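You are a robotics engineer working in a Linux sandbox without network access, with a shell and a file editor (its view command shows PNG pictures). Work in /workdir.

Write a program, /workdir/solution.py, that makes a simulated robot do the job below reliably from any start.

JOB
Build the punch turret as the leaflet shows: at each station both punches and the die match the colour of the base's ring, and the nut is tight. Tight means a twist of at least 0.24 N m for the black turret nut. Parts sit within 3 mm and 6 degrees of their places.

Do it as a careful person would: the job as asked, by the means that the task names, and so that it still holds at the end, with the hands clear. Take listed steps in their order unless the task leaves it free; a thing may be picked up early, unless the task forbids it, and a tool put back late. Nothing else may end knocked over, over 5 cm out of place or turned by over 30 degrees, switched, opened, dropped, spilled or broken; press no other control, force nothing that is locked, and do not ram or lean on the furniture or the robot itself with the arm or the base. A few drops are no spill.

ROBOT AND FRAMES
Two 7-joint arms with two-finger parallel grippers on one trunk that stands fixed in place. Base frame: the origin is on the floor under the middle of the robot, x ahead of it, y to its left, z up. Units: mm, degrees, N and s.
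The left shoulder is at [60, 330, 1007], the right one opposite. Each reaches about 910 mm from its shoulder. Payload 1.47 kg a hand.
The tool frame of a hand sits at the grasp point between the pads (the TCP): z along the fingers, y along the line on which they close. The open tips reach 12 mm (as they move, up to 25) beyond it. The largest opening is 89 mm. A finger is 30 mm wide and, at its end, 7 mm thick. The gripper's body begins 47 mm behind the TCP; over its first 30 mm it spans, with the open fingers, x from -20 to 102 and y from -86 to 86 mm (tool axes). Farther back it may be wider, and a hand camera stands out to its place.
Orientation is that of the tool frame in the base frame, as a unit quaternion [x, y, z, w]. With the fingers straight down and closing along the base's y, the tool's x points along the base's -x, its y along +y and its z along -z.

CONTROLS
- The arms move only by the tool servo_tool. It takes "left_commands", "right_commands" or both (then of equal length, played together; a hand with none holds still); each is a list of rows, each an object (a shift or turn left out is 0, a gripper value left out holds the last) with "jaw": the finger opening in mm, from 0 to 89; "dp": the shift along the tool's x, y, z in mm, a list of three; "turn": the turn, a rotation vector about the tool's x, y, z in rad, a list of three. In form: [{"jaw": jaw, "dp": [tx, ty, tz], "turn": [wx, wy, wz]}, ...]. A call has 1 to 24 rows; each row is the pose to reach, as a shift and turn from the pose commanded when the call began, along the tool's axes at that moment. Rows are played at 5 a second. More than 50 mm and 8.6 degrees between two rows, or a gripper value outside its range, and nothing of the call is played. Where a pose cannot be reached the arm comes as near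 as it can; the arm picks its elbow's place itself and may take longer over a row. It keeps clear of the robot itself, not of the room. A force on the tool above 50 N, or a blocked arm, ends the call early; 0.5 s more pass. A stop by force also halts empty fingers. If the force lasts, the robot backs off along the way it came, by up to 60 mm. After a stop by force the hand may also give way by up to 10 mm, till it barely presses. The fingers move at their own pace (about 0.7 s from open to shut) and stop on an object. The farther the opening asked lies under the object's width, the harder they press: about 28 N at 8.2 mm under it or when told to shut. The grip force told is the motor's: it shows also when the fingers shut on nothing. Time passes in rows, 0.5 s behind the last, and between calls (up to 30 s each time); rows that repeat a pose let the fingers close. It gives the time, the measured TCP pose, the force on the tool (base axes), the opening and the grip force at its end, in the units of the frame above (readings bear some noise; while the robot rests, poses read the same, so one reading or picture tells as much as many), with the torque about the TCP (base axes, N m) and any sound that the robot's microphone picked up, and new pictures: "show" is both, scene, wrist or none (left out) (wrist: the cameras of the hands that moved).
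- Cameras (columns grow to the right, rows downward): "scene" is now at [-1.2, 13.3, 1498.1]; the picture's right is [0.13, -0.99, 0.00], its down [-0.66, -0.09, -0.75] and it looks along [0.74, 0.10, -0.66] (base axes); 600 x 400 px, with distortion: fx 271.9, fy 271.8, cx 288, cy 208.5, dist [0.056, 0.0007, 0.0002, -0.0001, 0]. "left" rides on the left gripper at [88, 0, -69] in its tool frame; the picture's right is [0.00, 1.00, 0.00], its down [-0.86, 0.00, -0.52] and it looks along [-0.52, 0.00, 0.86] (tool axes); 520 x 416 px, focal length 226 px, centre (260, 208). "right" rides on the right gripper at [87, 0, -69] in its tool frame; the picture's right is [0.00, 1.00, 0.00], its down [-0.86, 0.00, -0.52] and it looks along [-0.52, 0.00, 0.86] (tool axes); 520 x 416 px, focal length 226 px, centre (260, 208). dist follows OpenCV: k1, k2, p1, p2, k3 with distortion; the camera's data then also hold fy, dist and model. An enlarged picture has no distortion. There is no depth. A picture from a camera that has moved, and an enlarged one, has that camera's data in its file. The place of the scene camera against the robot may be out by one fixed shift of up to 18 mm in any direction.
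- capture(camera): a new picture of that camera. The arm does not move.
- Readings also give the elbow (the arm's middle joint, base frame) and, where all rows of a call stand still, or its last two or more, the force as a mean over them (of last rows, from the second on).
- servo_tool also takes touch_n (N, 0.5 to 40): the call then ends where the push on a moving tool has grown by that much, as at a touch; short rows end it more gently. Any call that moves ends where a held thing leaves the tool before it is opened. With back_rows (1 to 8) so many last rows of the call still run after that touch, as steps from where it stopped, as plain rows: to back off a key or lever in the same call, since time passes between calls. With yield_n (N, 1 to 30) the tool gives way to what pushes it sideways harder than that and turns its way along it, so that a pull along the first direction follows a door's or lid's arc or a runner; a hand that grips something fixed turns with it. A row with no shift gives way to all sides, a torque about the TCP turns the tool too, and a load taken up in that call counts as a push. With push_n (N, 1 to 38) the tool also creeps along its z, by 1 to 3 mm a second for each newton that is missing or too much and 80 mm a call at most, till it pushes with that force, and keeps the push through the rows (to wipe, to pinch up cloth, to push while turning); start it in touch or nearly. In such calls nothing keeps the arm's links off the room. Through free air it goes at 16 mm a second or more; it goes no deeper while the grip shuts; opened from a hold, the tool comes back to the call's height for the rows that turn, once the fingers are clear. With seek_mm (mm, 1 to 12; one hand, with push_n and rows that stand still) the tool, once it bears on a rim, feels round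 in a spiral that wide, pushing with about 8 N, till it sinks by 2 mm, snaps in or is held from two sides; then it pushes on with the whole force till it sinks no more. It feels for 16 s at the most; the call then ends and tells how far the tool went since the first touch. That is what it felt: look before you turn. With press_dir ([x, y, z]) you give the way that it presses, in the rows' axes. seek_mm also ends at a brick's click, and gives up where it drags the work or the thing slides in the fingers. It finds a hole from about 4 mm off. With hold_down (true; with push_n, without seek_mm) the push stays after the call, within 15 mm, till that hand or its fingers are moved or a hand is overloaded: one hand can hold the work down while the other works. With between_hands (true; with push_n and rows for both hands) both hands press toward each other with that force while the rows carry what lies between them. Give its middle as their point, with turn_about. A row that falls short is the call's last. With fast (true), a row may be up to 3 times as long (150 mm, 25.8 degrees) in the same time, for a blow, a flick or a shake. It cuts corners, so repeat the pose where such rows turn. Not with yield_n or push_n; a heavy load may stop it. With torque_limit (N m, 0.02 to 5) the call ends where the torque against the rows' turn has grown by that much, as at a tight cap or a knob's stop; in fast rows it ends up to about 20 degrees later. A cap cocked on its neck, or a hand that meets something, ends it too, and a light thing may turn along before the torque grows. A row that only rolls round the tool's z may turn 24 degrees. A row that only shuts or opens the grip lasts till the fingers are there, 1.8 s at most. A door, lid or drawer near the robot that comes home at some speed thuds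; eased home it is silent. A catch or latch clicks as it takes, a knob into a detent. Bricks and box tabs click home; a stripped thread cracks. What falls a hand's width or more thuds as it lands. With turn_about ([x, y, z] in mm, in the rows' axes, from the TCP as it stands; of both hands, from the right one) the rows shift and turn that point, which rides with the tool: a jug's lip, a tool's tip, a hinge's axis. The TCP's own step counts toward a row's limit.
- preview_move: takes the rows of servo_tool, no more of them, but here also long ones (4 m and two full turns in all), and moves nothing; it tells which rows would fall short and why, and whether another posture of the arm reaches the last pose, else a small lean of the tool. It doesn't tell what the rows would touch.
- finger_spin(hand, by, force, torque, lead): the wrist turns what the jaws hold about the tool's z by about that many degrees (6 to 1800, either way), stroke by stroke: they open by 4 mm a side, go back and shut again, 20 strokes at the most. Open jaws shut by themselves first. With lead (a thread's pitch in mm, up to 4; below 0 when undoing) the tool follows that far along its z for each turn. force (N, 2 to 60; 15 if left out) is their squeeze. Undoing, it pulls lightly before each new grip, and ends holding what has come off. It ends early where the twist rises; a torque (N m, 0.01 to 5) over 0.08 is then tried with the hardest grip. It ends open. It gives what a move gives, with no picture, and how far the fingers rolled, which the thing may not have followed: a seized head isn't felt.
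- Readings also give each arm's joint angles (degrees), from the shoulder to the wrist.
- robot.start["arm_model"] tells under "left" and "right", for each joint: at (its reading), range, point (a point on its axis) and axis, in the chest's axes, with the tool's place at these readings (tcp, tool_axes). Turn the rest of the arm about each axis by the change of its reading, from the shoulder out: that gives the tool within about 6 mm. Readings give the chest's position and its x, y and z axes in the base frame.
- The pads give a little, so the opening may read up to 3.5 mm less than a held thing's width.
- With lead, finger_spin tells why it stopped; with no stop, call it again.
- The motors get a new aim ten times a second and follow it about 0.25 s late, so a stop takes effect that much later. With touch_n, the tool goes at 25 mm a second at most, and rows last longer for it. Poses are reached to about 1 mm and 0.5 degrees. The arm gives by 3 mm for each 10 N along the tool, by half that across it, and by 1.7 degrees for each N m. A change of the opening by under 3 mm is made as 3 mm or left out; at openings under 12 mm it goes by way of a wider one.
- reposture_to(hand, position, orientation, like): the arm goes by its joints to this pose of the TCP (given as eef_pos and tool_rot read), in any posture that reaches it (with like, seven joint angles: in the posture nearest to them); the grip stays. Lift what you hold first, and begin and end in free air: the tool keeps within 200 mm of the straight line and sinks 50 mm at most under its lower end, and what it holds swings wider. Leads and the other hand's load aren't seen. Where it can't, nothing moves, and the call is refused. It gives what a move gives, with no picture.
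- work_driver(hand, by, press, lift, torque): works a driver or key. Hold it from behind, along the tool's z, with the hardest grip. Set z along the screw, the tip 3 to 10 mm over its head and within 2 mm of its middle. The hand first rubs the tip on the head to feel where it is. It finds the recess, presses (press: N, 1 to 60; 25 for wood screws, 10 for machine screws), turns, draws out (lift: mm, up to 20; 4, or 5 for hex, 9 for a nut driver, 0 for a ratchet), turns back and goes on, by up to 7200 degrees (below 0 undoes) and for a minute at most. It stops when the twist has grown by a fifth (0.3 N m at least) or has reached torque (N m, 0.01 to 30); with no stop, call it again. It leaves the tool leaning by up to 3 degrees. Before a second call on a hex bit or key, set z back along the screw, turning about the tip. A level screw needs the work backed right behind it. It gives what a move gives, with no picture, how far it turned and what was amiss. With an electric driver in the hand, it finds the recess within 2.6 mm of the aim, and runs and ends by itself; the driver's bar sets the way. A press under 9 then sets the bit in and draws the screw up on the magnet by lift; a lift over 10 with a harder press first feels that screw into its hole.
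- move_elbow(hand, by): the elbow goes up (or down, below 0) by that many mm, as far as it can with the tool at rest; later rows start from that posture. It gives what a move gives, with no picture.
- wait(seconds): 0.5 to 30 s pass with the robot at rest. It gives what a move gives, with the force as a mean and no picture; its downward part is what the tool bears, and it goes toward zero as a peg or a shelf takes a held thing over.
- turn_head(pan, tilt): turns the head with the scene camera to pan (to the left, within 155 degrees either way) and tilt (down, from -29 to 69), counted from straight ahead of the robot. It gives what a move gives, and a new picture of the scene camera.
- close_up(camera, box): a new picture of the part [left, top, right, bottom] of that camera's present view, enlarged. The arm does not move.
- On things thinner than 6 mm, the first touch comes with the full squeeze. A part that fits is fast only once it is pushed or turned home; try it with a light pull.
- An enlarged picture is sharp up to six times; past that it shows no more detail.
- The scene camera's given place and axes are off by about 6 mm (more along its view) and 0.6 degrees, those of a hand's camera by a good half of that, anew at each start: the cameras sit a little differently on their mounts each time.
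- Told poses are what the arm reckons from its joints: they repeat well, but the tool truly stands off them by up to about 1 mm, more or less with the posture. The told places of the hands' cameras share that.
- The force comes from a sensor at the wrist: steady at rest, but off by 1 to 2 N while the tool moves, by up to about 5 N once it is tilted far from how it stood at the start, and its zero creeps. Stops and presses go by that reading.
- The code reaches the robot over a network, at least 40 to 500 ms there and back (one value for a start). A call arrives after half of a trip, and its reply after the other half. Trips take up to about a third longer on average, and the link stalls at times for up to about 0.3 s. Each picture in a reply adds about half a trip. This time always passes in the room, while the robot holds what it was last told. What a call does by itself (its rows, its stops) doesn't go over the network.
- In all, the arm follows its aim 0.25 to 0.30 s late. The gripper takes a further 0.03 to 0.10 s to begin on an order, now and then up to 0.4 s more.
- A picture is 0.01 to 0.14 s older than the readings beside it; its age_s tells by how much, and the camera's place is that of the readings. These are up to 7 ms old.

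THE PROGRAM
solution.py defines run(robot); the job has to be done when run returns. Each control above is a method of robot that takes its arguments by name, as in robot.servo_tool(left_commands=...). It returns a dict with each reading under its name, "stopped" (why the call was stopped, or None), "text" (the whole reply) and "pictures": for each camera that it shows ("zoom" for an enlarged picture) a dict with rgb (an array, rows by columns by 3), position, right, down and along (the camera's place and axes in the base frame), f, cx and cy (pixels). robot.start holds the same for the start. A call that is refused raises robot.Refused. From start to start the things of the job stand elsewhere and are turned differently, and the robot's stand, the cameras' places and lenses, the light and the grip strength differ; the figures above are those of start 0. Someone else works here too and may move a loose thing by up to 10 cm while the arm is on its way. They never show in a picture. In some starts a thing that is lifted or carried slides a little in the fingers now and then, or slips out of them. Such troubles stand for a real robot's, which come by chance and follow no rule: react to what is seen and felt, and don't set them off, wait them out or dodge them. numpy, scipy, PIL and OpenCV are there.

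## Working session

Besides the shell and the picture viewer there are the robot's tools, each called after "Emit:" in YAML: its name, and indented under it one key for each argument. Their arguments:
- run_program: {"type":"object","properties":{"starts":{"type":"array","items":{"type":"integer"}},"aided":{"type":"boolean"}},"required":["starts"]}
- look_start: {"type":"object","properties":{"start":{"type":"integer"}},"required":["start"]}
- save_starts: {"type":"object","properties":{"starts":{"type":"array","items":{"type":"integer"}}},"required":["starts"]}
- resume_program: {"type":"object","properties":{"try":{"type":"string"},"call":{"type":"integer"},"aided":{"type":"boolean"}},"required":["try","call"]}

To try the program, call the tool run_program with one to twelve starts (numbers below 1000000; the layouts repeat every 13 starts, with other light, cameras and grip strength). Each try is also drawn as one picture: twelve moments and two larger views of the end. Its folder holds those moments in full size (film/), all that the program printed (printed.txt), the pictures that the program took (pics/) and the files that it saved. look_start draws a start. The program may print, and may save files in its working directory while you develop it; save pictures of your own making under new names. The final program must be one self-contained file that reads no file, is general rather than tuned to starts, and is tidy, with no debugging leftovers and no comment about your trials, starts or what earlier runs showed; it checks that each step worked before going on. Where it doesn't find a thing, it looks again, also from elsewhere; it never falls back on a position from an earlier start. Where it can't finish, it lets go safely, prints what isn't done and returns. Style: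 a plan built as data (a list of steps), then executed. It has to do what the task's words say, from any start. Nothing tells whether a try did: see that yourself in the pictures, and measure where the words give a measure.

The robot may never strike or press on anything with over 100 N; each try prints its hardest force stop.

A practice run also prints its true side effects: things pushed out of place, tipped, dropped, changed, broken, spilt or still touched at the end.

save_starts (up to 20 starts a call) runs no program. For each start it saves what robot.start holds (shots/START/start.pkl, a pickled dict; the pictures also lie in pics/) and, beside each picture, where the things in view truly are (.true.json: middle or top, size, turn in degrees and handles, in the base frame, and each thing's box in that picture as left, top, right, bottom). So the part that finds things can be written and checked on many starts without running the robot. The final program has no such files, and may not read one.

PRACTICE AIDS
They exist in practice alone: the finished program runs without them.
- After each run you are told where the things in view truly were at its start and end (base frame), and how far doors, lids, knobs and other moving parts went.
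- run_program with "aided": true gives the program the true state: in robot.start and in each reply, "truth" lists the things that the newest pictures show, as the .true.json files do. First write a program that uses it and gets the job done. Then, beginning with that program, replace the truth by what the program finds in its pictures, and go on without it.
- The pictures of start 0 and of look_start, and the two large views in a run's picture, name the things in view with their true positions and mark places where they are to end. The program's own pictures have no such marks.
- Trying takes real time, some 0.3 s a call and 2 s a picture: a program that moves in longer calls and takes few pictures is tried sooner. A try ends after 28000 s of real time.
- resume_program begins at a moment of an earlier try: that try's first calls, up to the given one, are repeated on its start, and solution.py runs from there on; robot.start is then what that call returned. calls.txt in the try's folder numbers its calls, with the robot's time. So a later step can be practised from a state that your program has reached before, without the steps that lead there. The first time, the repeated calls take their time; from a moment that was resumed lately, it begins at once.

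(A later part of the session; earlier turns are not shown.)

```bash
cd /workdir && ls && wc -l src/*.py && cat dev/mk.sh && cat src/00*.py src/10_parts.py
```

```text
__pycache__
dev
pics
runs
shots
solution.py
src
start0
   93 src/00_head.py
  227 src/10_parts.py
   67 src/20_kin.py
   85 src/25_shape.py
  191 src/27_view.py
  221 src/30_arm.py
  174 src/40_bench.py
  228 src/50_eyes.py
  156 src/60_plan.py
  350 src/70_job.py
   53 src/90_run.py
 1845 total
python3 - "$@" <<'P'
import glob,sys
open('solution.py','w').write('\n\n'.join(open(f).read() for f in sorted(glob.glob('src/*.py'))+sys.argv[1:]))
P
"""Builds the punch turret in the leaflet's order with a two-armed robot.

Units are mm, degrees and N.  A hand's attitude is given by its heading (the compass direction in which
the fingers point) and its tilt from straight down, with the hand camera on top.
"""
from collections import namedtuple
from functools import lru_cache, partial
from itertools import chain, groupby, islice, product

import cv2
import numpy as np
from scipy.optimize import least_squares
from scipy.spatial.distance import cdist
from scipy.spatial.transform import Rotation as Rot

UP = np.array([0.0, 0.0, 1.0])


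class Setback(Exception):
    """A step went wrong in a way that a fresh look and another attempt may mend."""


def unit(v):
    return v / np.maximum(np.linalg.norm(v, axis=-1, keepdims=True), 1e-9)


def length(v):
    return float(np.linalg.norm(v))


def compass(angle):
    angle = np.radians(angle)
    return np.stack([np.cos(angle), np.sin(angle), 0.0 * angle], -1)


def bearing(v):
    return np.degrees(np.arctan2(v[1], v[0]))


def wrap(angle, period=360.0):
    return (angle + period / 2) % period - period / 2


def turn(vector):
    """Rotation matrix of a rotation vector in degrees."""
    return Rot.from_rotvec(np.radians(vector)).as_matrix()


def turn_of(rot):
    return np.degrees(Rot.from_matrix(rot).as_rotvec())


def attitude(heading, tilt):
    ahead, c, s = compass(heading), np.cos(np.radians(tilt)), np.sin(np.radians(tilt))
    x, z = c * ahead + s * UP, s * ahead - c * UP
    return np.array([x, np.cross(z, x), z]).T


class Pose:
    """A rigid placement: position p and rotation matrix rot."""

    def __init__(self, p, rot=np.eye(3)):
        self.p, self.rot = np.array(p, float), rot

    def __call__(self, points):
        return np.asarray(points, float) @ self.rot.T + self.p

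    def __mul__(self, other):
        return Pose(self(other.p), self.rot @ other.rot)

    def inverse(self):
        return Pose(-self.rot.T @ self.p, self.rot.T)

    def shifted(self, step):
        return Pose(self.p + step, self.rot)

    def spun(self, angle):
        return Pose(self.p, self.rot @ turn(UP * angle))

    @property
    def axis(self):
        return self.rot[:, 2]

    @property
    def yaw(self):
        return bearing(self.rot[:, 0])

    @property
    def lean(self):
        return np.degrees(np.arccos(np.clip(self.rot[2, 2], -1, 1)))


ORIGIN = Pose([0, 0, 0])
BENCH_HEIGHT, BENCH_EDGE = 890.0, 400.0
BASE_PLACE = Pose([575, 100, BENCH_HEIGHT]).spun(-3)
STATIONS = compass(45 + 90 * np.arange(4)) * 47.0
TIP_RADIUS = {'red': 5.6, 'green': 3.6}
PLATES = ('base', 'die table', 'guide')

# solids: stacked cylinders (radius, bottom, top), measured from the foot; outlines: the cue that tells each
# from its background; circles and holes: (radius, height, cue inside or outside), round its axis or round
# each station; band: radius, bottom and top of the coloured band on its wall; square: height of the square hole.
Shape = namedtuple('Shape', 'solids outlines circles holes band square', defaults=((), (), (), None, None))


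@lru_cache(maxsize=None)
def shape_of(kind, colour):
    tip = TIP_RADIUS.get(colour, 0)
    return {
        'base': Shape([(76, 0, 30), (18, 30, 79), (12.8, 79, 201), (5, 201, 216)],
                      holes=[(20.5, 30, '+ring'), (14.4, 30, '-ring')]),
        'lower punch': Shape([(12.6, 0, 8), (9.6, 18, 72), (tip, 76, 88.4), (8.3, 8, 18), (5, 72, 76), (2, 88, 90)],
                             3 * ['any'], [(tip - 0.65, 90, '-dark'), (11.8, 0, '+any')], band=(9.8, 34.2, 54.4)),
        'die table': Shape([(67.7, 0, 26.7), (17.8, 26.7, 49)], 2 * ['any'], holes=[(15.9, 26.7, '+any')], square=49),
        'die': Shape([(14.8, 0, 22)], band=(14.9, 8.3, 13.3), circles=[
            (13.7, 22, f'+{colour}'), (9, 22, f'-{colour}'), (14.3, 0, '+any'), (tip, 0, '+dark')]),
        'spacer': Shape([(18, 0, 42)], ['any'], [(r, z, cue) for z in (0, 42)
                                                 for r, cue in ((17.9, '+brass'), (13.3, '-brass'))]),
        'guide': Shape([(67.6, 0, 21.6), (17.7, 21.6, 36)], ['blue', 'any'], holes=[(10.4, 21.6, '+any')], square=36),
        'nut': Shape([(17.7, 3, 16), (14.35, 0, 3)], ['dark', 'any'], [(5.1, 0, '+any'), (5.1, 16, '+any')]),
        'upper punch': Shape([(tip - 0.2, 0, 15.5), (9.2, 15.5, 85), (12.35, 85, 94), (9, 94, 95)], 3 * ['dark'],
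                             [(9.05, 95, f'+{colour}')], band=(9.55, 43.8, 60)),
    }[kind]


# The pads' lowest corner is `low` over the part's foot, and the part's axis is `ahead` of the pads' middle.
Grip = namedtuple('Grip', 'tilt low ahead width')

# stock: height of the foot over the bench as the part is laid out, and what holds it there; plate and seat:
# the plate that takes it and the height of its foot over that plate's; fall: how far it may sink into its
# seat by itself; grips: those for a part that stands, the usual one first; side_grips: those for one that lies.
Handling = namedtuple('Handling', 'stock holder plate seat fall grips side_grips', defaults=[()])
HANDLING = {
    'base': Handling(0, None, None, 0, 0, [Grip(60, 83, 5, 20), Grip(45, 83, 5, 20)]),
    'lower punch': Handling(8, 'lower block', 'base', 14, 0, [Grip(60, 36.5, 10, 19), Grip(25, 52, 0, 19)],
                            [Grip(60, 33, 17, 19), Grip(72, 33, 16, 19), Grip(60, 21, 17, 19), Grip(45, 38, 17, 19),
                             Grip(90, 22, 12, 19), Grip(90, 40, 12, 19)]),
    'die table': Handling(10, 'board', 'base', 79, 0, [Grip(45, 29.5, 4, 36), Grip(25, 29.5, 0, 36)]),
    'die': Handling(8, 'rack plate', 'die table', 12, 12,
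                    [Grip(60, 8, 8.5, 29.5), Grip(25, 8, 0, 29.5), Grip(60, 16.5, 10, 29.5)],
                    [Grip(68, 5.5, 12, 29.5), Grip(60, -4, 14, 29.5), Grip(90, -4, 11, 29.5),
                     Grip(60, 16.5, 10, 29.5)]),
    'spacer': Handling(10, 'board', 'die table', 49, 0, [Grip(45, 15, 3, 36), Grip(25, 15, 0, 36)],
                       [Grip(60, 10, 11, 36), Grip(45, 6, 11, 36), Grip(90, 6, 11, 36)]),
    'guide': Handling(10, 'board', 'die table', 91, 0, [Grip(45, 24, 4, 35), Grip(25, 24, 0, 35)]),
    'nut': Handling(10, 'board', 'guide', 45, 0, [Grip(45, 3, 4, 35), Grip(25, 3, 0, 35)],
                    [Grip(68, 2.5, 9, 35), Grip(90, -7, 11, 35)]),
    'upper punch': Handling(8, 'upper block', 'guide', -62, 52,
                            [Grip(60, 83.5, 10, 24.5), Grip(50, 83.5, 5, 24.5), Grip(60, 55, 10, 19)],
                            [Grip(60, 43, 17, 19), Grip(72, 43, 16, 19), Grip(45, 46, 17, 19), Grip(60, 22, 17, 19),
                             Grip(90, 24, 12, 19), Grip(90, 44, 12, 19)]),
}
KIT = ([(kind, None) for kind in (*PLATES, 'spacer', 'nut')]
       + [(kind, colour) for kind in ('lower punch', 'die', 'upper punch') for colour in 2 * list(TIP_RADIUS)])


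def column(centre, top, radius, half_length=0, half_width=0, yaw=0):
    """An obstacle that reaches up to some height, within a radius of a rectangle."""
    return centre[0], centre[1], top, radius, half_length, half_width, np.radians(yaw)


class Part:
    """A thing of the kit and where it is believed to be: its foot, with its axis along z."""

    def __init__(self, kind, colour=None, pose=None):
        self.kind, self.colour, self.pose = kind, colour, pose
        self.shape = shape_of(kind, colour)
        self.height = max(top for _, _, top in self.shape.solids)
        self.radius = max(r for r, _, _ in self.shape.solids)
        self.fitted = self.lost = False
        self.fumbles = self.misses = 0

    def __str__(self):
        return f'{self.colour} {self.kind}' if self.colour else self.kind

    def at(self, pose):
        return Part(self.kind, self.colour, pose)

    @property
    def middle(self):
        return self.pose(UP * self.height / 2)

    @property
    def lies(self):
        return 45 < self.pose.lean < 135

    def reversed(self, pose):
        """The pose that fills the same room with the part's ends exchanged."""
        return pose * Pose(UP * self.height, turn([180, 0, 0]))

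    def lookalike(self):
        """The part end for end, with its band or its main body left in place."""
        _, bottom, top = self.shape.band or self.shape.solids[0]
        return self.at(self.pose * Pose(UP * (bottom + top), turn([180, 0, 0])))

    def attitudes(self, slopes=()):
        """Poses with its middle on the origin: upright and, given some slopes, upside down and on its side."""
        if self.kind in PLATES:
            tips = [np.zeros(3), *compass(np.arange(0, 360, 45)) * 15] if any(slopes) else [np.zeros(3)]
            rots = [turn(tip) @ turn(UP * yaw) for tip, yaw in product(tips, range(-40, 50, 10))]
        else:
            ways = range(0, 180 if self.kind == 'spacer' else 360, 10 if self.height > 50 else 20)
            rots = [np.eye(3)] + [turn([180, 0, 0])] * (bool(slopes) and self.kind in ('die', 'nut', 'upper punch'))
            rots += [turn(UP * way) @ turn([0, 90 + slope, 0]) for way, slope in product(ways, slopes)]
        return [Pose(-rot[:, 2] * self.height / 2, rot) for rot in rots]

    def resting(self, slopes=()):
        """The same attitudes, raised to rest on the origin."""
        return [pose.shifted(-UP * pose(self.hull())[:, 2].min()) for pose in self.attitudes(slopes)]

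    def hull(self):
        """Points on its surface and axis, in its own frame."""
        ring = np.vstack([compass(np.arange(0, 360, 15 if self.radius > 30 else 30)), np.zeros(3)])
        return np.vstack([ring * r + z * UP for r, bottom, top in self.shape.solids
                          for z in np.linspace(bottom, top, int((top - bottom) / 20) + 2)])

    def columns(self):
        """Upright columns that contain it."""
        if self.pose.lean < 10:
            return [column(self.pose.p, self.pose.p[2] + top, r) for r, _, top in self.shape.solids]
        return [column(p, p[2] + r, r) for r, bottom, top in self.shape.solids
                for p in self.pose(np.linspace(bottom, top, int((top - bottom) / r) + 2)[:, None] * UP)]

    def hides(self, points, eye):
        """Which of the points it hides from an eye."""
        back = self.pose.inverse()
        start = back(points)
        ray = back(eye) - start
        radius, bottom, top = np.array(self.shape.solids, float).T[:, :, None]
        rise = np.where(abs(ray[:, 2]) < 1e-6, 1e-6, ray[:, 2])
        ends = (np.array([bottom + 0.3, top - 0.3]) - start[:, 2]) / rise
        enter, leave = np.maximum(ends.min(0), 0), np.minimum(ends.max(0), 1)
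        nearest = -(start[:, :2] * ray[:, :2]).sum(1) / ((ray[:, :2] ** 2).sum(1) + 1e-9)
        passing = start[:, :2] + np.clip(nearest, enter, leave)[..., None] * ray[:, :2]
        return ((enter < leave) & (np.linalg.norm(passing, axis=-1) < radius - 0.3)).any(0)

    def edges(self, eye):
        """The edges that face an eye, as rows of point, direction, way to the cue's side, and cue."""
        eye, shape, rows = self.pose.inverse()(eye), self.shape, []

        def add(points, along, across, cue):
            channel, sign = CUES[cue]
            rows.append(np.column_stack([*np.broadcast_arrays(points, along, sign * across),
                                         np.full(len(points), channel)]))

        def spokes(radius):
            return compass(np.linspace(0, 360, int(np.clip(3 * radius, 16, 72)), endpoint=False))

        def circle(out, radius, centre, across, cue):
            add(centre + out * radius, np.cross(UP, out), across, cue)

        def walls(radius, bottom, top, cue):
            half = np.degrees(np.arccos(min(1, radius / np.hypot(*eye[:2]))))
            heights = np.arange(bottom + 1.5, top - 1, 2.5)[:, None] * UP
            for out in compass(bearing(eye) + np.array([half, -half])) if half > 25 else ():
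                add(out * radius + heights, UP, -out, cue)

        for (radius, bottom, top), outline in zip(shape.solids, shape.outlines):
            out = spokes(radius)
            walls(radius, bottom, top, outline)
            for z, face_seen in ((bottom, eye[2] < bottom), (top, eye[2] > top)):
                wall_seen = out @ eye > radius
                shown = wall_seen | face_seen if outline == 'any' else wall_seen != face_seen
                inward = -out[shown] * radius + UP * ((bottom + top) / 2 - z)
                circle(out[shown], radius, z * UP, inward, outline)
        for marks, centres in ((shape.circles, [np.zeros(3)]), (shape.holes, STATIONS)):
            for (radius, z, cue), centre in product(marks, centres):
                if (eye[2] > z) == (z > 0):
                    out = spokes(radius)
                    circle(out, radius, centre + z * UP, -out if cue[0] == '+' else out, cue[1:])
        if shape.band:
            radius, *ends = shape.band
            out = spokes(radius)
            out = out[(unit(eye - out * radius - ends[1] * UP) * out).sum(1) * np.ptp(ends) > 2]
            walls(*shape.band, self.colour)
            for z, way in zip(ends, (UP, -UP)):
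                circle(out, radius, z * UP, way, self.colour)
        for out in compass(np.arange(0, 360, 90)) if shape.square else ():
            side = np.cross(UP, out)
            add(out * 10.3 + shape.square * UP + np.linspace(-8, 8, 9)[:, None] * side, side, out, 'any')
        rows = np.vstack(rows or [np.zeros((0, 10))])
        return np.column_stack([self.pose(rows[:, :3]), rows[:, 3:6] @ self.pose.rot.T,
                                rows[:, 6:9] @ self.pose.rot.T, rows[:, 9]])


class Fixture:
    """A box that stays where it is: the board, the pieces of the rack, or the leaflet."""
    SIZES = {'board': (420, 170, 10), 'rack plate': (240, 260, 8), 'lower block': (44, 260, 17),
             'upper block': (44, 260, 50), 'leaflet': (2, 420, 297)}
    colour = None
    fitted = lost = False

    def __init__(self, kind, pose):
        self.kind, self.pose, self.size = kind, pose, np.array(self.SIZES[kind], float)

    def at(self, pose):
        return Fixture(self.kind, pose)

    @property
    def middle(self):
        return self.pose(UP * self.size[2] / 2)

    def columns(self):
        """Upright columns that contain it: one, or a flight of them if it leans."""
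        steps = self.pose(np.linspace(0, self.size[2], 7 if self.pose.lean > 1 else 2)[:, None] * UP)
        return [column((a + b) / 2, b[2], 0, (self.size[0] + length((b - a)[:2])) / 2, self.size[1] / 2, self.pose.yaw)
                for a, b in zip(steps, steps[1:])]

    def hides(self, points, eye):
        """Which of the points it hides from an eye."""
        start, end = ((np.asarray(p) - self.middle) @ self.pose.rot for p in (points, eye))
        half = np.maximum(self.size / 2 - 0.3, 0)
        ends = (np.array([-half, half])[:, None] - start) / (end - start + 1e-9)
        return np.maximum(ends.min(0).max(1), 0) < np.minimum(ends.max(0).min(1), 1)

    def edges(self, eye):
        """The outline of its front, in the form of Part.edges."""
        corners = self.pose(self.size * [(-0.5, -0.5, 0), (-0.5, 0.5, 0), (-0.5, 0.5, 1), (-0.5, -0.5, 1)])
        return np.array([(*point, *unit(b - a), *unit(self.middle - point), CUES['any'][0])
                         for a, b in zip(corners, np.roll(corners, 1, 0)) for point in np.linspace(a, b, 40)])
```

```bash
cd /workdir && cat src/20_kin.py src/25_shape.py src/27_view.py
```

```text
class Kinematics:
    """Forward and closed-form inverse kinematics of one arm; joint 7 is the free parameter."""

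    def __init__(self, start, side):
        model = start['arm_model'][side]
        chest = np.array(start['chest position'], float)
        self.at = np.radians(model['at'])
        self.low, self.high = np.radians(model['range']).T
        self.points = np.array(model['point']) + chest
        self.axes = unit(np.array(model['axis'], float))
        self.tcp = np.array(model['tcp']) + chest
        self.tool = Rot.from_matrix(np.array(model['tool_axes']).T).as_matrix()
        tcp, _, points, axes = self.forward(np.zeros(7))
        self.shoulder = points[0]
        self.sense = np.sign(axes[0, 2])
        self.upper = (points[3] - points[0])[[0, 2]]
        self.fore = (points[5] - points[3])[[0, 2]]
        self.hand = (tcp - points[5])[[0, 2]]

    def forward(self, q):
        rot, shift, points, axes = np.eye(3), np.zeros(3), [], []
        turns = Rot.from_rotvec(self.axes * (q - self.at)[:, None]).as_matrix()
        for point, axis, turn in zip(self.points, self.axes, turns):
            points.append(rot @ point + shift)
            axes.append(rot @ axis)
            shift = shift + rot @ (point - turn @ point)
            rot = rot @ turn
        return rot @ self.tcp + shift, rot @ self.tool, np.array(points), np.array(axes)

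    def postures(self, p, rot):
        """All postures (rad) for a pose, with their elbows, wrists and spare reach."""
        roll = np.tile(np.radians(np.arange(-170, 171, 2.5)), 2)
        branch = np.repeat([1, -1], len(roll) // 2)
        z = rot[:, 2]
        x6 = -np.cos(roll)[:, None] * rot[:, 0] + np.sin(roll)[:, None] * rot[:, 1]
        y6 = np.cross(z, x6)
        wrist = p - self.hand[1] * z - self.hand[0] * x6
        span = np.linalg.norm(wrist - self.shoulder, axis=1)
        d = (wrist - self.shoulder) / span[:, None]
        a, b = np.hypot(*self.upper), np.hypot(*self.fore)
        bend = (span ** 2 - a * a - b * b) / (2 * a * b)
        q4 = np.arccos(np.clip(bend, -1, 1)) + np.arctan2(*self.upper) - np.arctan2(*self.fore)
        c4, s4 = np.cos(q4), np.sin(q4)
        chord = np.arctan2(self.upper[0] + c4 * self.fore[0] + s4 * self.fore[1],
                           self.upper[1] - s4 * self.fore[0] + c4 * self.fore[1])
        cone = q4 - chord
        along = (y6 * d).sum(1)
        e1 = unit(y6 - along[:, None] * d)
        k = -along / (np.tan(cone) * np.sqrt(1 - along ** 2) + 1e-9)
        side = k[:, None] * e1 + (branch * np.sqrt(np.clip(1 - k * k, 0, 1)))[:, None] * np.cross(d, e1)
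        z3 = np.cos(chord)[:, None] * d - np.sin(chord)[:, None] * side
        x3 = np.sin(chord)[:, None] * d + np.cos(chord)[:, None] * side
        y3 = np.cross(z3, x3)
        z4 = c4[:, None] * z3 + s4[:, None] * x3
        x4 = np.cross(y3, z4)
        q5 = np.arctan2(-(y6 * x4).sum(1), (y6 * y3).sum(1))
        q6 = np.arctan2(np.cross(y6, z4) @ z, z4 @ z)
        elbow = self.shoulder + self.upper[0] * x3 + self.upper[1] * z3
        found = []
        for s in (1, -1):
            q = np.stack([self.sense * np.arctan2(s * z3[:, 1], s * z3[:, 0]),
                          s * np.arccos(np.clip(z3[:, 2], -1, 1)),
                          self.sense * np.arctan2(s * y3[:, 2], -s * x3[:, 2]),
                          q4, self.sense * q5, q6, self.sense * roll], 1)
            good = (abs(bend) < 1) & (abs(k) < 1) & ((q > self.low) & (q < self.high)).all(1)
            found.append((q[good], elbow[good], wrist[good], (a + b - span)[good]))
        return [np.concatenate(column) for column in zip(*found)]
PAD_MIDDLE = np.array([0.0, 0.0, 4.5])

# The gripper as tapered blocks in the tool frame: middle and half size at either end.
BODY_BLOCKS = np.array([((0, 0, -47), (21, 48, 0), (0, 0, -80), (26, 48, 0)),
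                        ((0, 0, -80), (26, 48, 0), (0, 0, -160), (38, 48, 0)),
                        ((0, 0, -160), (40, 48, 0), (0, 0, -200), (42, 48, 0)),
                        ((-46, 0, -85), (11, 18, 0), (-46, 0, -122), (11, 18, 0)),
                        ((86, 0, -67), (16, 17, 0), (97, 0, -96), (16, 17, 0)),
                        ((80, 0, -97), (0, 5, 6), (35, 0, -125), (0, 5, 6))], float)


def finger_blocks(jaw):
    gap = jaw / 2
    tip = np.sqrt(55 ** 2 - (gap - 8) ** 2) - 30
    finger = np.array([((0, gap + 3.5, tip), (15, 3.5, 0), (0, gap + 3.5, tip - 40), (15, 3.5, 0)),
                       ((0, gap + 11, tip - 10), (9, 4, 0), (0, gap + 11, tip - 42), (9, 4, 0)),
                       ((0, gap + 12, tip - 42), (15, 8, 0), (0, 22, -60), (15, 8, 0)),
                       ((0, gap + 15, tip - 48), (8, 0, 9), (0, min(gap + 53, 86), tip - 72 - gap / 4), (8, 0, 9))])
    return np.concatenate([finger, finger * [[1, -1, 1], [1, 1, 1], [1, -1, 1], [1, 1, 1]]])


@lru_cache(maxsize=None)
def hand_points(jaw):
    """Points on the gripper's surface, for clearance checks."""
    points = []
    for start, start_half, end, end_half in (*finger_blocks(jaw), *BODY_BLOCKS):
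        pitch = 5 if start[2] > -45 else 9
        for t in np.linspace(0, 1, int(np.linalg.norm(end - start) / pitch) + 2):
            half = start_half + (end_half - start_half) * t
            ticks = [np.linspace(-1, 1, int(2 * h / pitch) + 2) if h else [0.0] for h in half]
            grid = np.stack(np.meshgrid(*ticks), -1).reshape(-1, 3)
            if 0 < t < 1:
                grid = grid[abs(grid).max(1) == 1]
            points.append(start + (end - start) * t + grid * half)
    return np.vstack(points)


def hold_of(grip):
    """The tool's pose in the frame of the part that it grips."""
    rot, tilt = attitude(0, grip.tilt), np.radians(grip.tilt)
    return Pose([-grip.ahead, 0, grip.low + 20 * np.cos(tilt) + 15 * np.sin(tilt)] - rot @ PAD_MIDDLE, rot)


def rear_of(tool):
    """The level direction in which the hand backs away."""
    return -unit((tool.axis + 0.01 * tool.rot[:, 0]) * [1, 1, 0])


def higher_than(columns, height):
    return columns[columns[:, 2] > height]


def offsets(points, columns):
    """How far each point is outside and over each column that comes near."""
    middle = points[:, :2].mean(0)
    span = np.hypot(*(points[:, :2] - middle).T).max()
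    near = np.hypot(*(columns[:, :2] - middle).T) - columns[:, 3:6].sum(1) < span + 110
    x, y, top, radius, *half, yaw = np.float32(higher_than(columns[near], points[:, 2].min() - 110).T)
    px, py, pz = np.float32(points.T[:, :, None])
    along = abs((px - x) * np.cos(yaw) + (py - y) * np.sin(yaw)) - half[0]
    across = abs((py - y) * np.cos(yaw) - (px - x) * np.sin(yaw)) - half[1]
    return from_corner(along, across) - radius, pz - top


def from_corner(a, b):
    """Signed distance from the quadrant in which both coordinates are negative."""
    return np.sqrt(np.maximum(a, 0) ** 2 + np.maximum(b, 0) ** 2) + np.minimum(np.maximum(a, b), 0)


def gaps(points, columns):
    """Distance of each point from the nearest column."""
    return from_corner(*offsets(points, columns)).min(1, initial=110)


def rise_to_clear(points, columns, margin):
    """How far the points must rise to be level with the top of every column within a margin of them."""
    out, over = offsets(points, columns)
    return -float(over[out < margin].min(initial=110))


def link_gaps(tool, elbows, wrists, columns):
    """Clearance of forearm and wrist, for each of several postures."""
    knuckle = tool([0, 0, -235])
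    balls = [wrists + (elbows - wrists) * t for t in (0, 0.15, 0.3, 0.5, 0.75, 1)] + [(wrists + knuckle) / 2]
    return gaps(np.vstack(balls), columns).reshape(len(balls), -1).min(0) - 60
# A cue names the channel in which an edge shows, and its sign there: log brightness, red against green,
# blue against yellow, and either ring colour.  The last one stands for a step in any channel.
CUES = {'dark': (0, -1), 'red': (1, 1), 'green': (1, -1), 'blue': (2, 1), 'brass': (2, -1), 'ring': (3, 1),
        'any': (4, 1)}
FAINTEST_STEP = np.array([0.016, 4.5, 4.0, 4.5], np.float32)
CUE_WEIGHT = np.array([1.0, 2.5, 1.5, 2.5, 1.0])
DIRECTIONS = 16
FINEST_PIXEL = 0.3


class View:
    """A picture, reduced by some factor, with its camera; mount corrects the camera's told pose."""

    def __init__(self, picture, mount, reduce=1.0, tool=None, jaw=0):
        axes = np.array([picture['right'], picture['down'], picture['along']]).T
        self.told, self.mount = Pose(picture['position'], Rot.from_matrix(axes).as_matrix()), mount
        rgb = cv2.resize(np.float32(picture['rgb']), None, fx=1 / reduce, fy=1 / reduce, interpolation=cv2.INTER_AREA)
        self.f, self.centre = picture['f'] / reduce, np.array([picture['cx'], picture['cy']]) / reduce - 0.5
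        self.size = np.array(rgb.shape[1::-1])
        r, g, b = cv2.split(cv2.GaussianBlur(rgb, (0, 0), 0.9))
        tint = r + b - 2 * g
        self.channels = np.dstack([np.log((r + g + b) / 3 + 15), tint, b - r, abs(tint)]) / FAINTEST_STEP
        self.free = np.zeros(rgb.shape[:2], np.uint8)
        self.free[3:-3, 3:-3] = 1
        self.maps = {}
        if tool is not None:
            self.mask_hand(tool, jaw)

    @property
    def camera(self):
        return self.told * self.mount

    def project(self, points):
        seen = self.camera.inverse()(points)
        return self.centre + self.f * seen[..., :2] / np.maximum(seen[..., 2:], 1)

    def rays(self, pixels):
        flat = (np.asarray(pixels) - self.centre) / self.f
        return np.concatenate([flat, np.ones_like(flat[..., :1])], -1) @ self.camera.rot.T

    def pixel_size(self, point):
        return max(self.camera.inverse()(point)[2], 1) / self.f

    def shows(self, pixels):
        x, y = np.clip(np.round(pixels), 0, self.size - 1).astype(int).T
        return self.free[y, x] > 0

    def sample(self, pixels):
        return cv2.remap(self.channels, np.float32(pixels), None, cv2.INTER_LINEAR, borderMode=cv2.BORDER_REPLICATE)

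    def mask_hand(self, tool, jaw):
        corners = np.array(list(product((-1, 1), repeat=3)))
        for start, start_half, end, end_half in (*finger_blocks(jaw), BODY_BLOCKS[0]):
            points = np.vstack([start + corners * (start_half + 0.8), end + corners * (end_half + 0.8)])
            outline = cv2.convexHull(np.int32(self.project(tool(points))))
            cv2.fillConvexPoly(self.free, outline, 0)

    def edges(self, parts, others):
        """The visible edge points of some parts: points, pixels, normals in the picture, cues and weights."""
        eye = self.camera.p
        rows = np.vstack([part.edges(eye) for part in parts])
        rows = rows[self.shows(self.project(rows[:, :3]))]
        for part in (*parts, *others):
            rows = rows[~part.hides(rows[:, :3], eye)]
        points, pixels, cues = rows[:, :3], self.project(rows[:, :3]), rows[:, 9].astype(int)
        normals = unit(self.project(points + 0.1 * rows[:, 3:6]) - pixels)[:, ::-1] * [1, -1]
        side = ((self.project(points + 0.02 * rows[:, 6:9]) - pixels) * normals).sum(1)
        broadside = np.linalg.norm(np.cross(rows[:, 3:6], unit(points - eye)), axis=1)
        return points, pixels, normals * np.where(side < 0, -1, 1)[:, None], cues, CUE_WEIGHT[cues] * broadside

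    def response(self, cue, direction):
        """How well each pixel's surroundings show an edge of one cue and direction, from 0 to 1."""
        if not self.maps:
            gx, gy = (cv2.Sobel(self.channels, cv2.CV_32F, *order) / 8 for order in ((1, 0), (0, 1)))
            length = np.maximum(np.hypot(gx, gy), 1.5)
            self.maps['gradient'] = gx / length, gy / length
        if (cue, direction) not in self.maps:
            gx, gy = self.maps['gradient']
            c, s, _ = np.float32(compass(direction * 360 / DIRECTIONS))
            fit = abs(c * gx[..., :3] + s * gy[..., :3]).max(2) if cue == 4 else c * gx[..., cue] + s * gy[..., cue]
            self.maps[cue, direction] = cv2.dilate(np.maximum(fit, 0) ** 5, np.ones((3, 3)))
        return self.maps[cue, direction]

    def best_shift(self, parts, others, reach, taken=()):
        """Slides the parts' edges over the picture, avoiding the places of the parts that are taken.

        Gives the best match and its shift at constant height.
        """
        _, pixels, normals, cues, weights = self.edges(parts, others)
        if len(cues) < 15:
            return 0.0, np.zeros(3)
        middle = parts[0].middle
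        n = int(reach / self.pixel_size(middle)) + 1
        total = np.zeros((2 * n + 1, 2 * n + 1), np.float32)
        directions = np.round(bearing(normals.T) * DIRECTIONS / 360).astype(int) % DIRECTIONS
        for (x, y), cue, direction, weight in zip(np.round(pixels).astype(int), cues, directions, np.float32(weights)):
            patch = self.response(cue, direction)[max(y - n, 0):y + n + 1, max(x - n, 0):x + n + 1]
            top, left = max(n - y, 0), max(n - x, 0)
            total[top:top + patch.shape[0], left:left + patch.shape[1]] += weight * patch
        for part in taken:
            where = self.project(part.middle) - self.project(middle) + n
            cv2.circle(total, np.int32(where).tolist(), int(1.4 * part.radius / self.pixel_size(middle)), 0, -1)
        _, best, _, where = cv2.minMaxLoc(cv2.GaussianBlur(total, (0, 0), 0.8))
        ray = self.rays(self.project(middle) + where - n)
        shift = self.camera.p + ray * (middle[2] - self.camera.p[2]) / min(ray[2], -0.1) - middle
        return best / (weights.sum() + 10), shift

    def measure(self, parts, others, window):
        """Finds the picture's edges near the parts': points, normals of the edges' sight planes, weights, clarity."""
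        points, pixels, normals, cues, weights = self.edges(parts, others)
        if not len(cues):
            return points, points, weights, weights
        n, tangents = int(max(window / self.pixel_size(parts[0].middle), 2.5)) + 1, normals[:, ::-1] * [1, -1]
        lines = pixels[:, None] + normals[:, None] * np.arange(-n - 2, n + 3)[:, None]
        left, right = (self.sample(lines + side * tangents[:, None]) for side in (-1, 1))

        def of_cue(steps):
            return np.dstack([steps, np.linalg.norm(steps[..., :3], axis=2)])[np.arange(len(cues)), :, cues]
        steps = of_cue((left + right)[:, 2:] - (left + right)[:, :-2]) / 4
        square_on = steps[:, 1:-1] ** 2 / (steps[:, 1:-1] ** 2 + of_cue((right - left)[:, 2:-2] / 2) ** 2 + 1e-9)
        # On a log scale a dark thing looks thinner than it is, so its steps are taken back to plain brightness.
        light = np.exp(FAINTEST_STEP[0] * (left + right)[:, 1:-1, 0] / 2 * (cues[:, None] == CUES['dark'][0]))
        steps *= light / light.mean(1, keepdims=True)
        before, here, after = steps[:, :-2], steps[:, 1:-1], steps[:, 2:]
        clarity = ((here >= before) & (here > after)) * np.clip(here - 0.5, 0, 1) * square_on ** 2
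        nearness = np.exp(-(np.arange(-n, n + 1) / n) ** 2)
        best = np.arange(len(cues)), np.argmax(clarity * np.sqrt(abs(here)) * nearness, 1)
        bend = np.minimum(before[best] - 2 * here[best] + after[best], -1e-6)
        offsets = best[1] - n + np.clip((before[best] - after[best]) / (2 * bend), -1, 1)
        found = pixels + normals * offsets[:, None]
        return points, unit(np.cross(self.rays(found), self.rays(found + tangents))), weights, clarity[best]


# How well a pose explains a picture: the edges found less those missed, and the share found.
Fit = namedtuple('Fit', 'evidence share')


def crossing(views, points):
    """Where the lines of sight from some views through some points meet."""
    across = [np.eye(3) - np.outer(*2 * [unit(point - view.camera.p)]) for view, point in zip(views, points)]
    return np.linalg.solve(sum(across), sum(a @ point for a, point in zip(across, points)))


def align(parts, views, others, slack, window):
    """Moves the parts as one body onto their edges in the views, and gives the Fit.

    slack is the expected error of their pose: three shifts and three turns.
    """
    pivot = parts[0].middle
    stiffness = (np.array(slack) * np.repeat([1, np.pi / 180], 3)) ** -2.0
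    total = np.zeros(6)
    for reach in (window, window, *np.geomspace(window, 0.9, 5)[1:], 0.9):
        normal, pull = np.diag(stiffness), -stiffness * total
        hits = visible = 0.0
        for view in views:
            points, planes, weights, clarity = view.measure(parts, others, reach)
            miss = (planes * (points - view.camera.p)).sum(1)
            grain = max(0.3, 0.5 * view.pixel_size(pivot))
            rows = np.hstack([planes, np.cross(points - pivot, planes)])
            trust = clarity * weights / (1 + (miss / max(grain, reach / 2)) ** 2) ** 2 / grain ** 2 / 4
            normal += rows.T @ (rows * trust[:, None])
            pull -= rows.T @ (trust * miss)
            hits += (weights * clarity / (1 + (miss / (1.3 * grain)) ** 4)).sum()
            visible += weights.sum()
        step = np.linalg.solve(normal, pull)
        total += step
        change = Pose(pivot + step[:3], turn(np.degrees(step[3:]))) * Pose(-pivot)
        for part in parts:
            part.pose = change * part.pose
    return Fit(2 * hits - visible, hits / max(visible, 40))


def solve_mount(sightings, base, mount_slack, base_slack):
    """Fits a correction of a camera's mount and the base's pose to pairs of a view and the base's apparent pose in it.

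    Gives both, and the largest misfit of a station that is left.
    """
    centres = STATIONS + UP * shape_of('base', None).solids[0][2]
    seen = [view.camera.inverse()(pose(centres)) for view, pose in sightings]
    slack = np.concatenate([mount_slack, base_slack])

    def unpack(x):
        return Pose(x[:3], turn(x[3:6])), base.shifted(x[6:9]).spun(x[9])

    def misfit(x):
        mount, pose = unpack(x)
        expected = np.vstack([(view.camera * mount).inverse()(pose(centres)) for view, _ in sightings])
        return np.cross(unit(np.vstack(seen)), expected).ravel()

    best = least_squares(lambda x: np.concatenate([misfit(x) / 0.35, x / slack]), np.zeros(10), x_scale=slack).x
    return *unpack(best), abs(misfit(best)).max()
```

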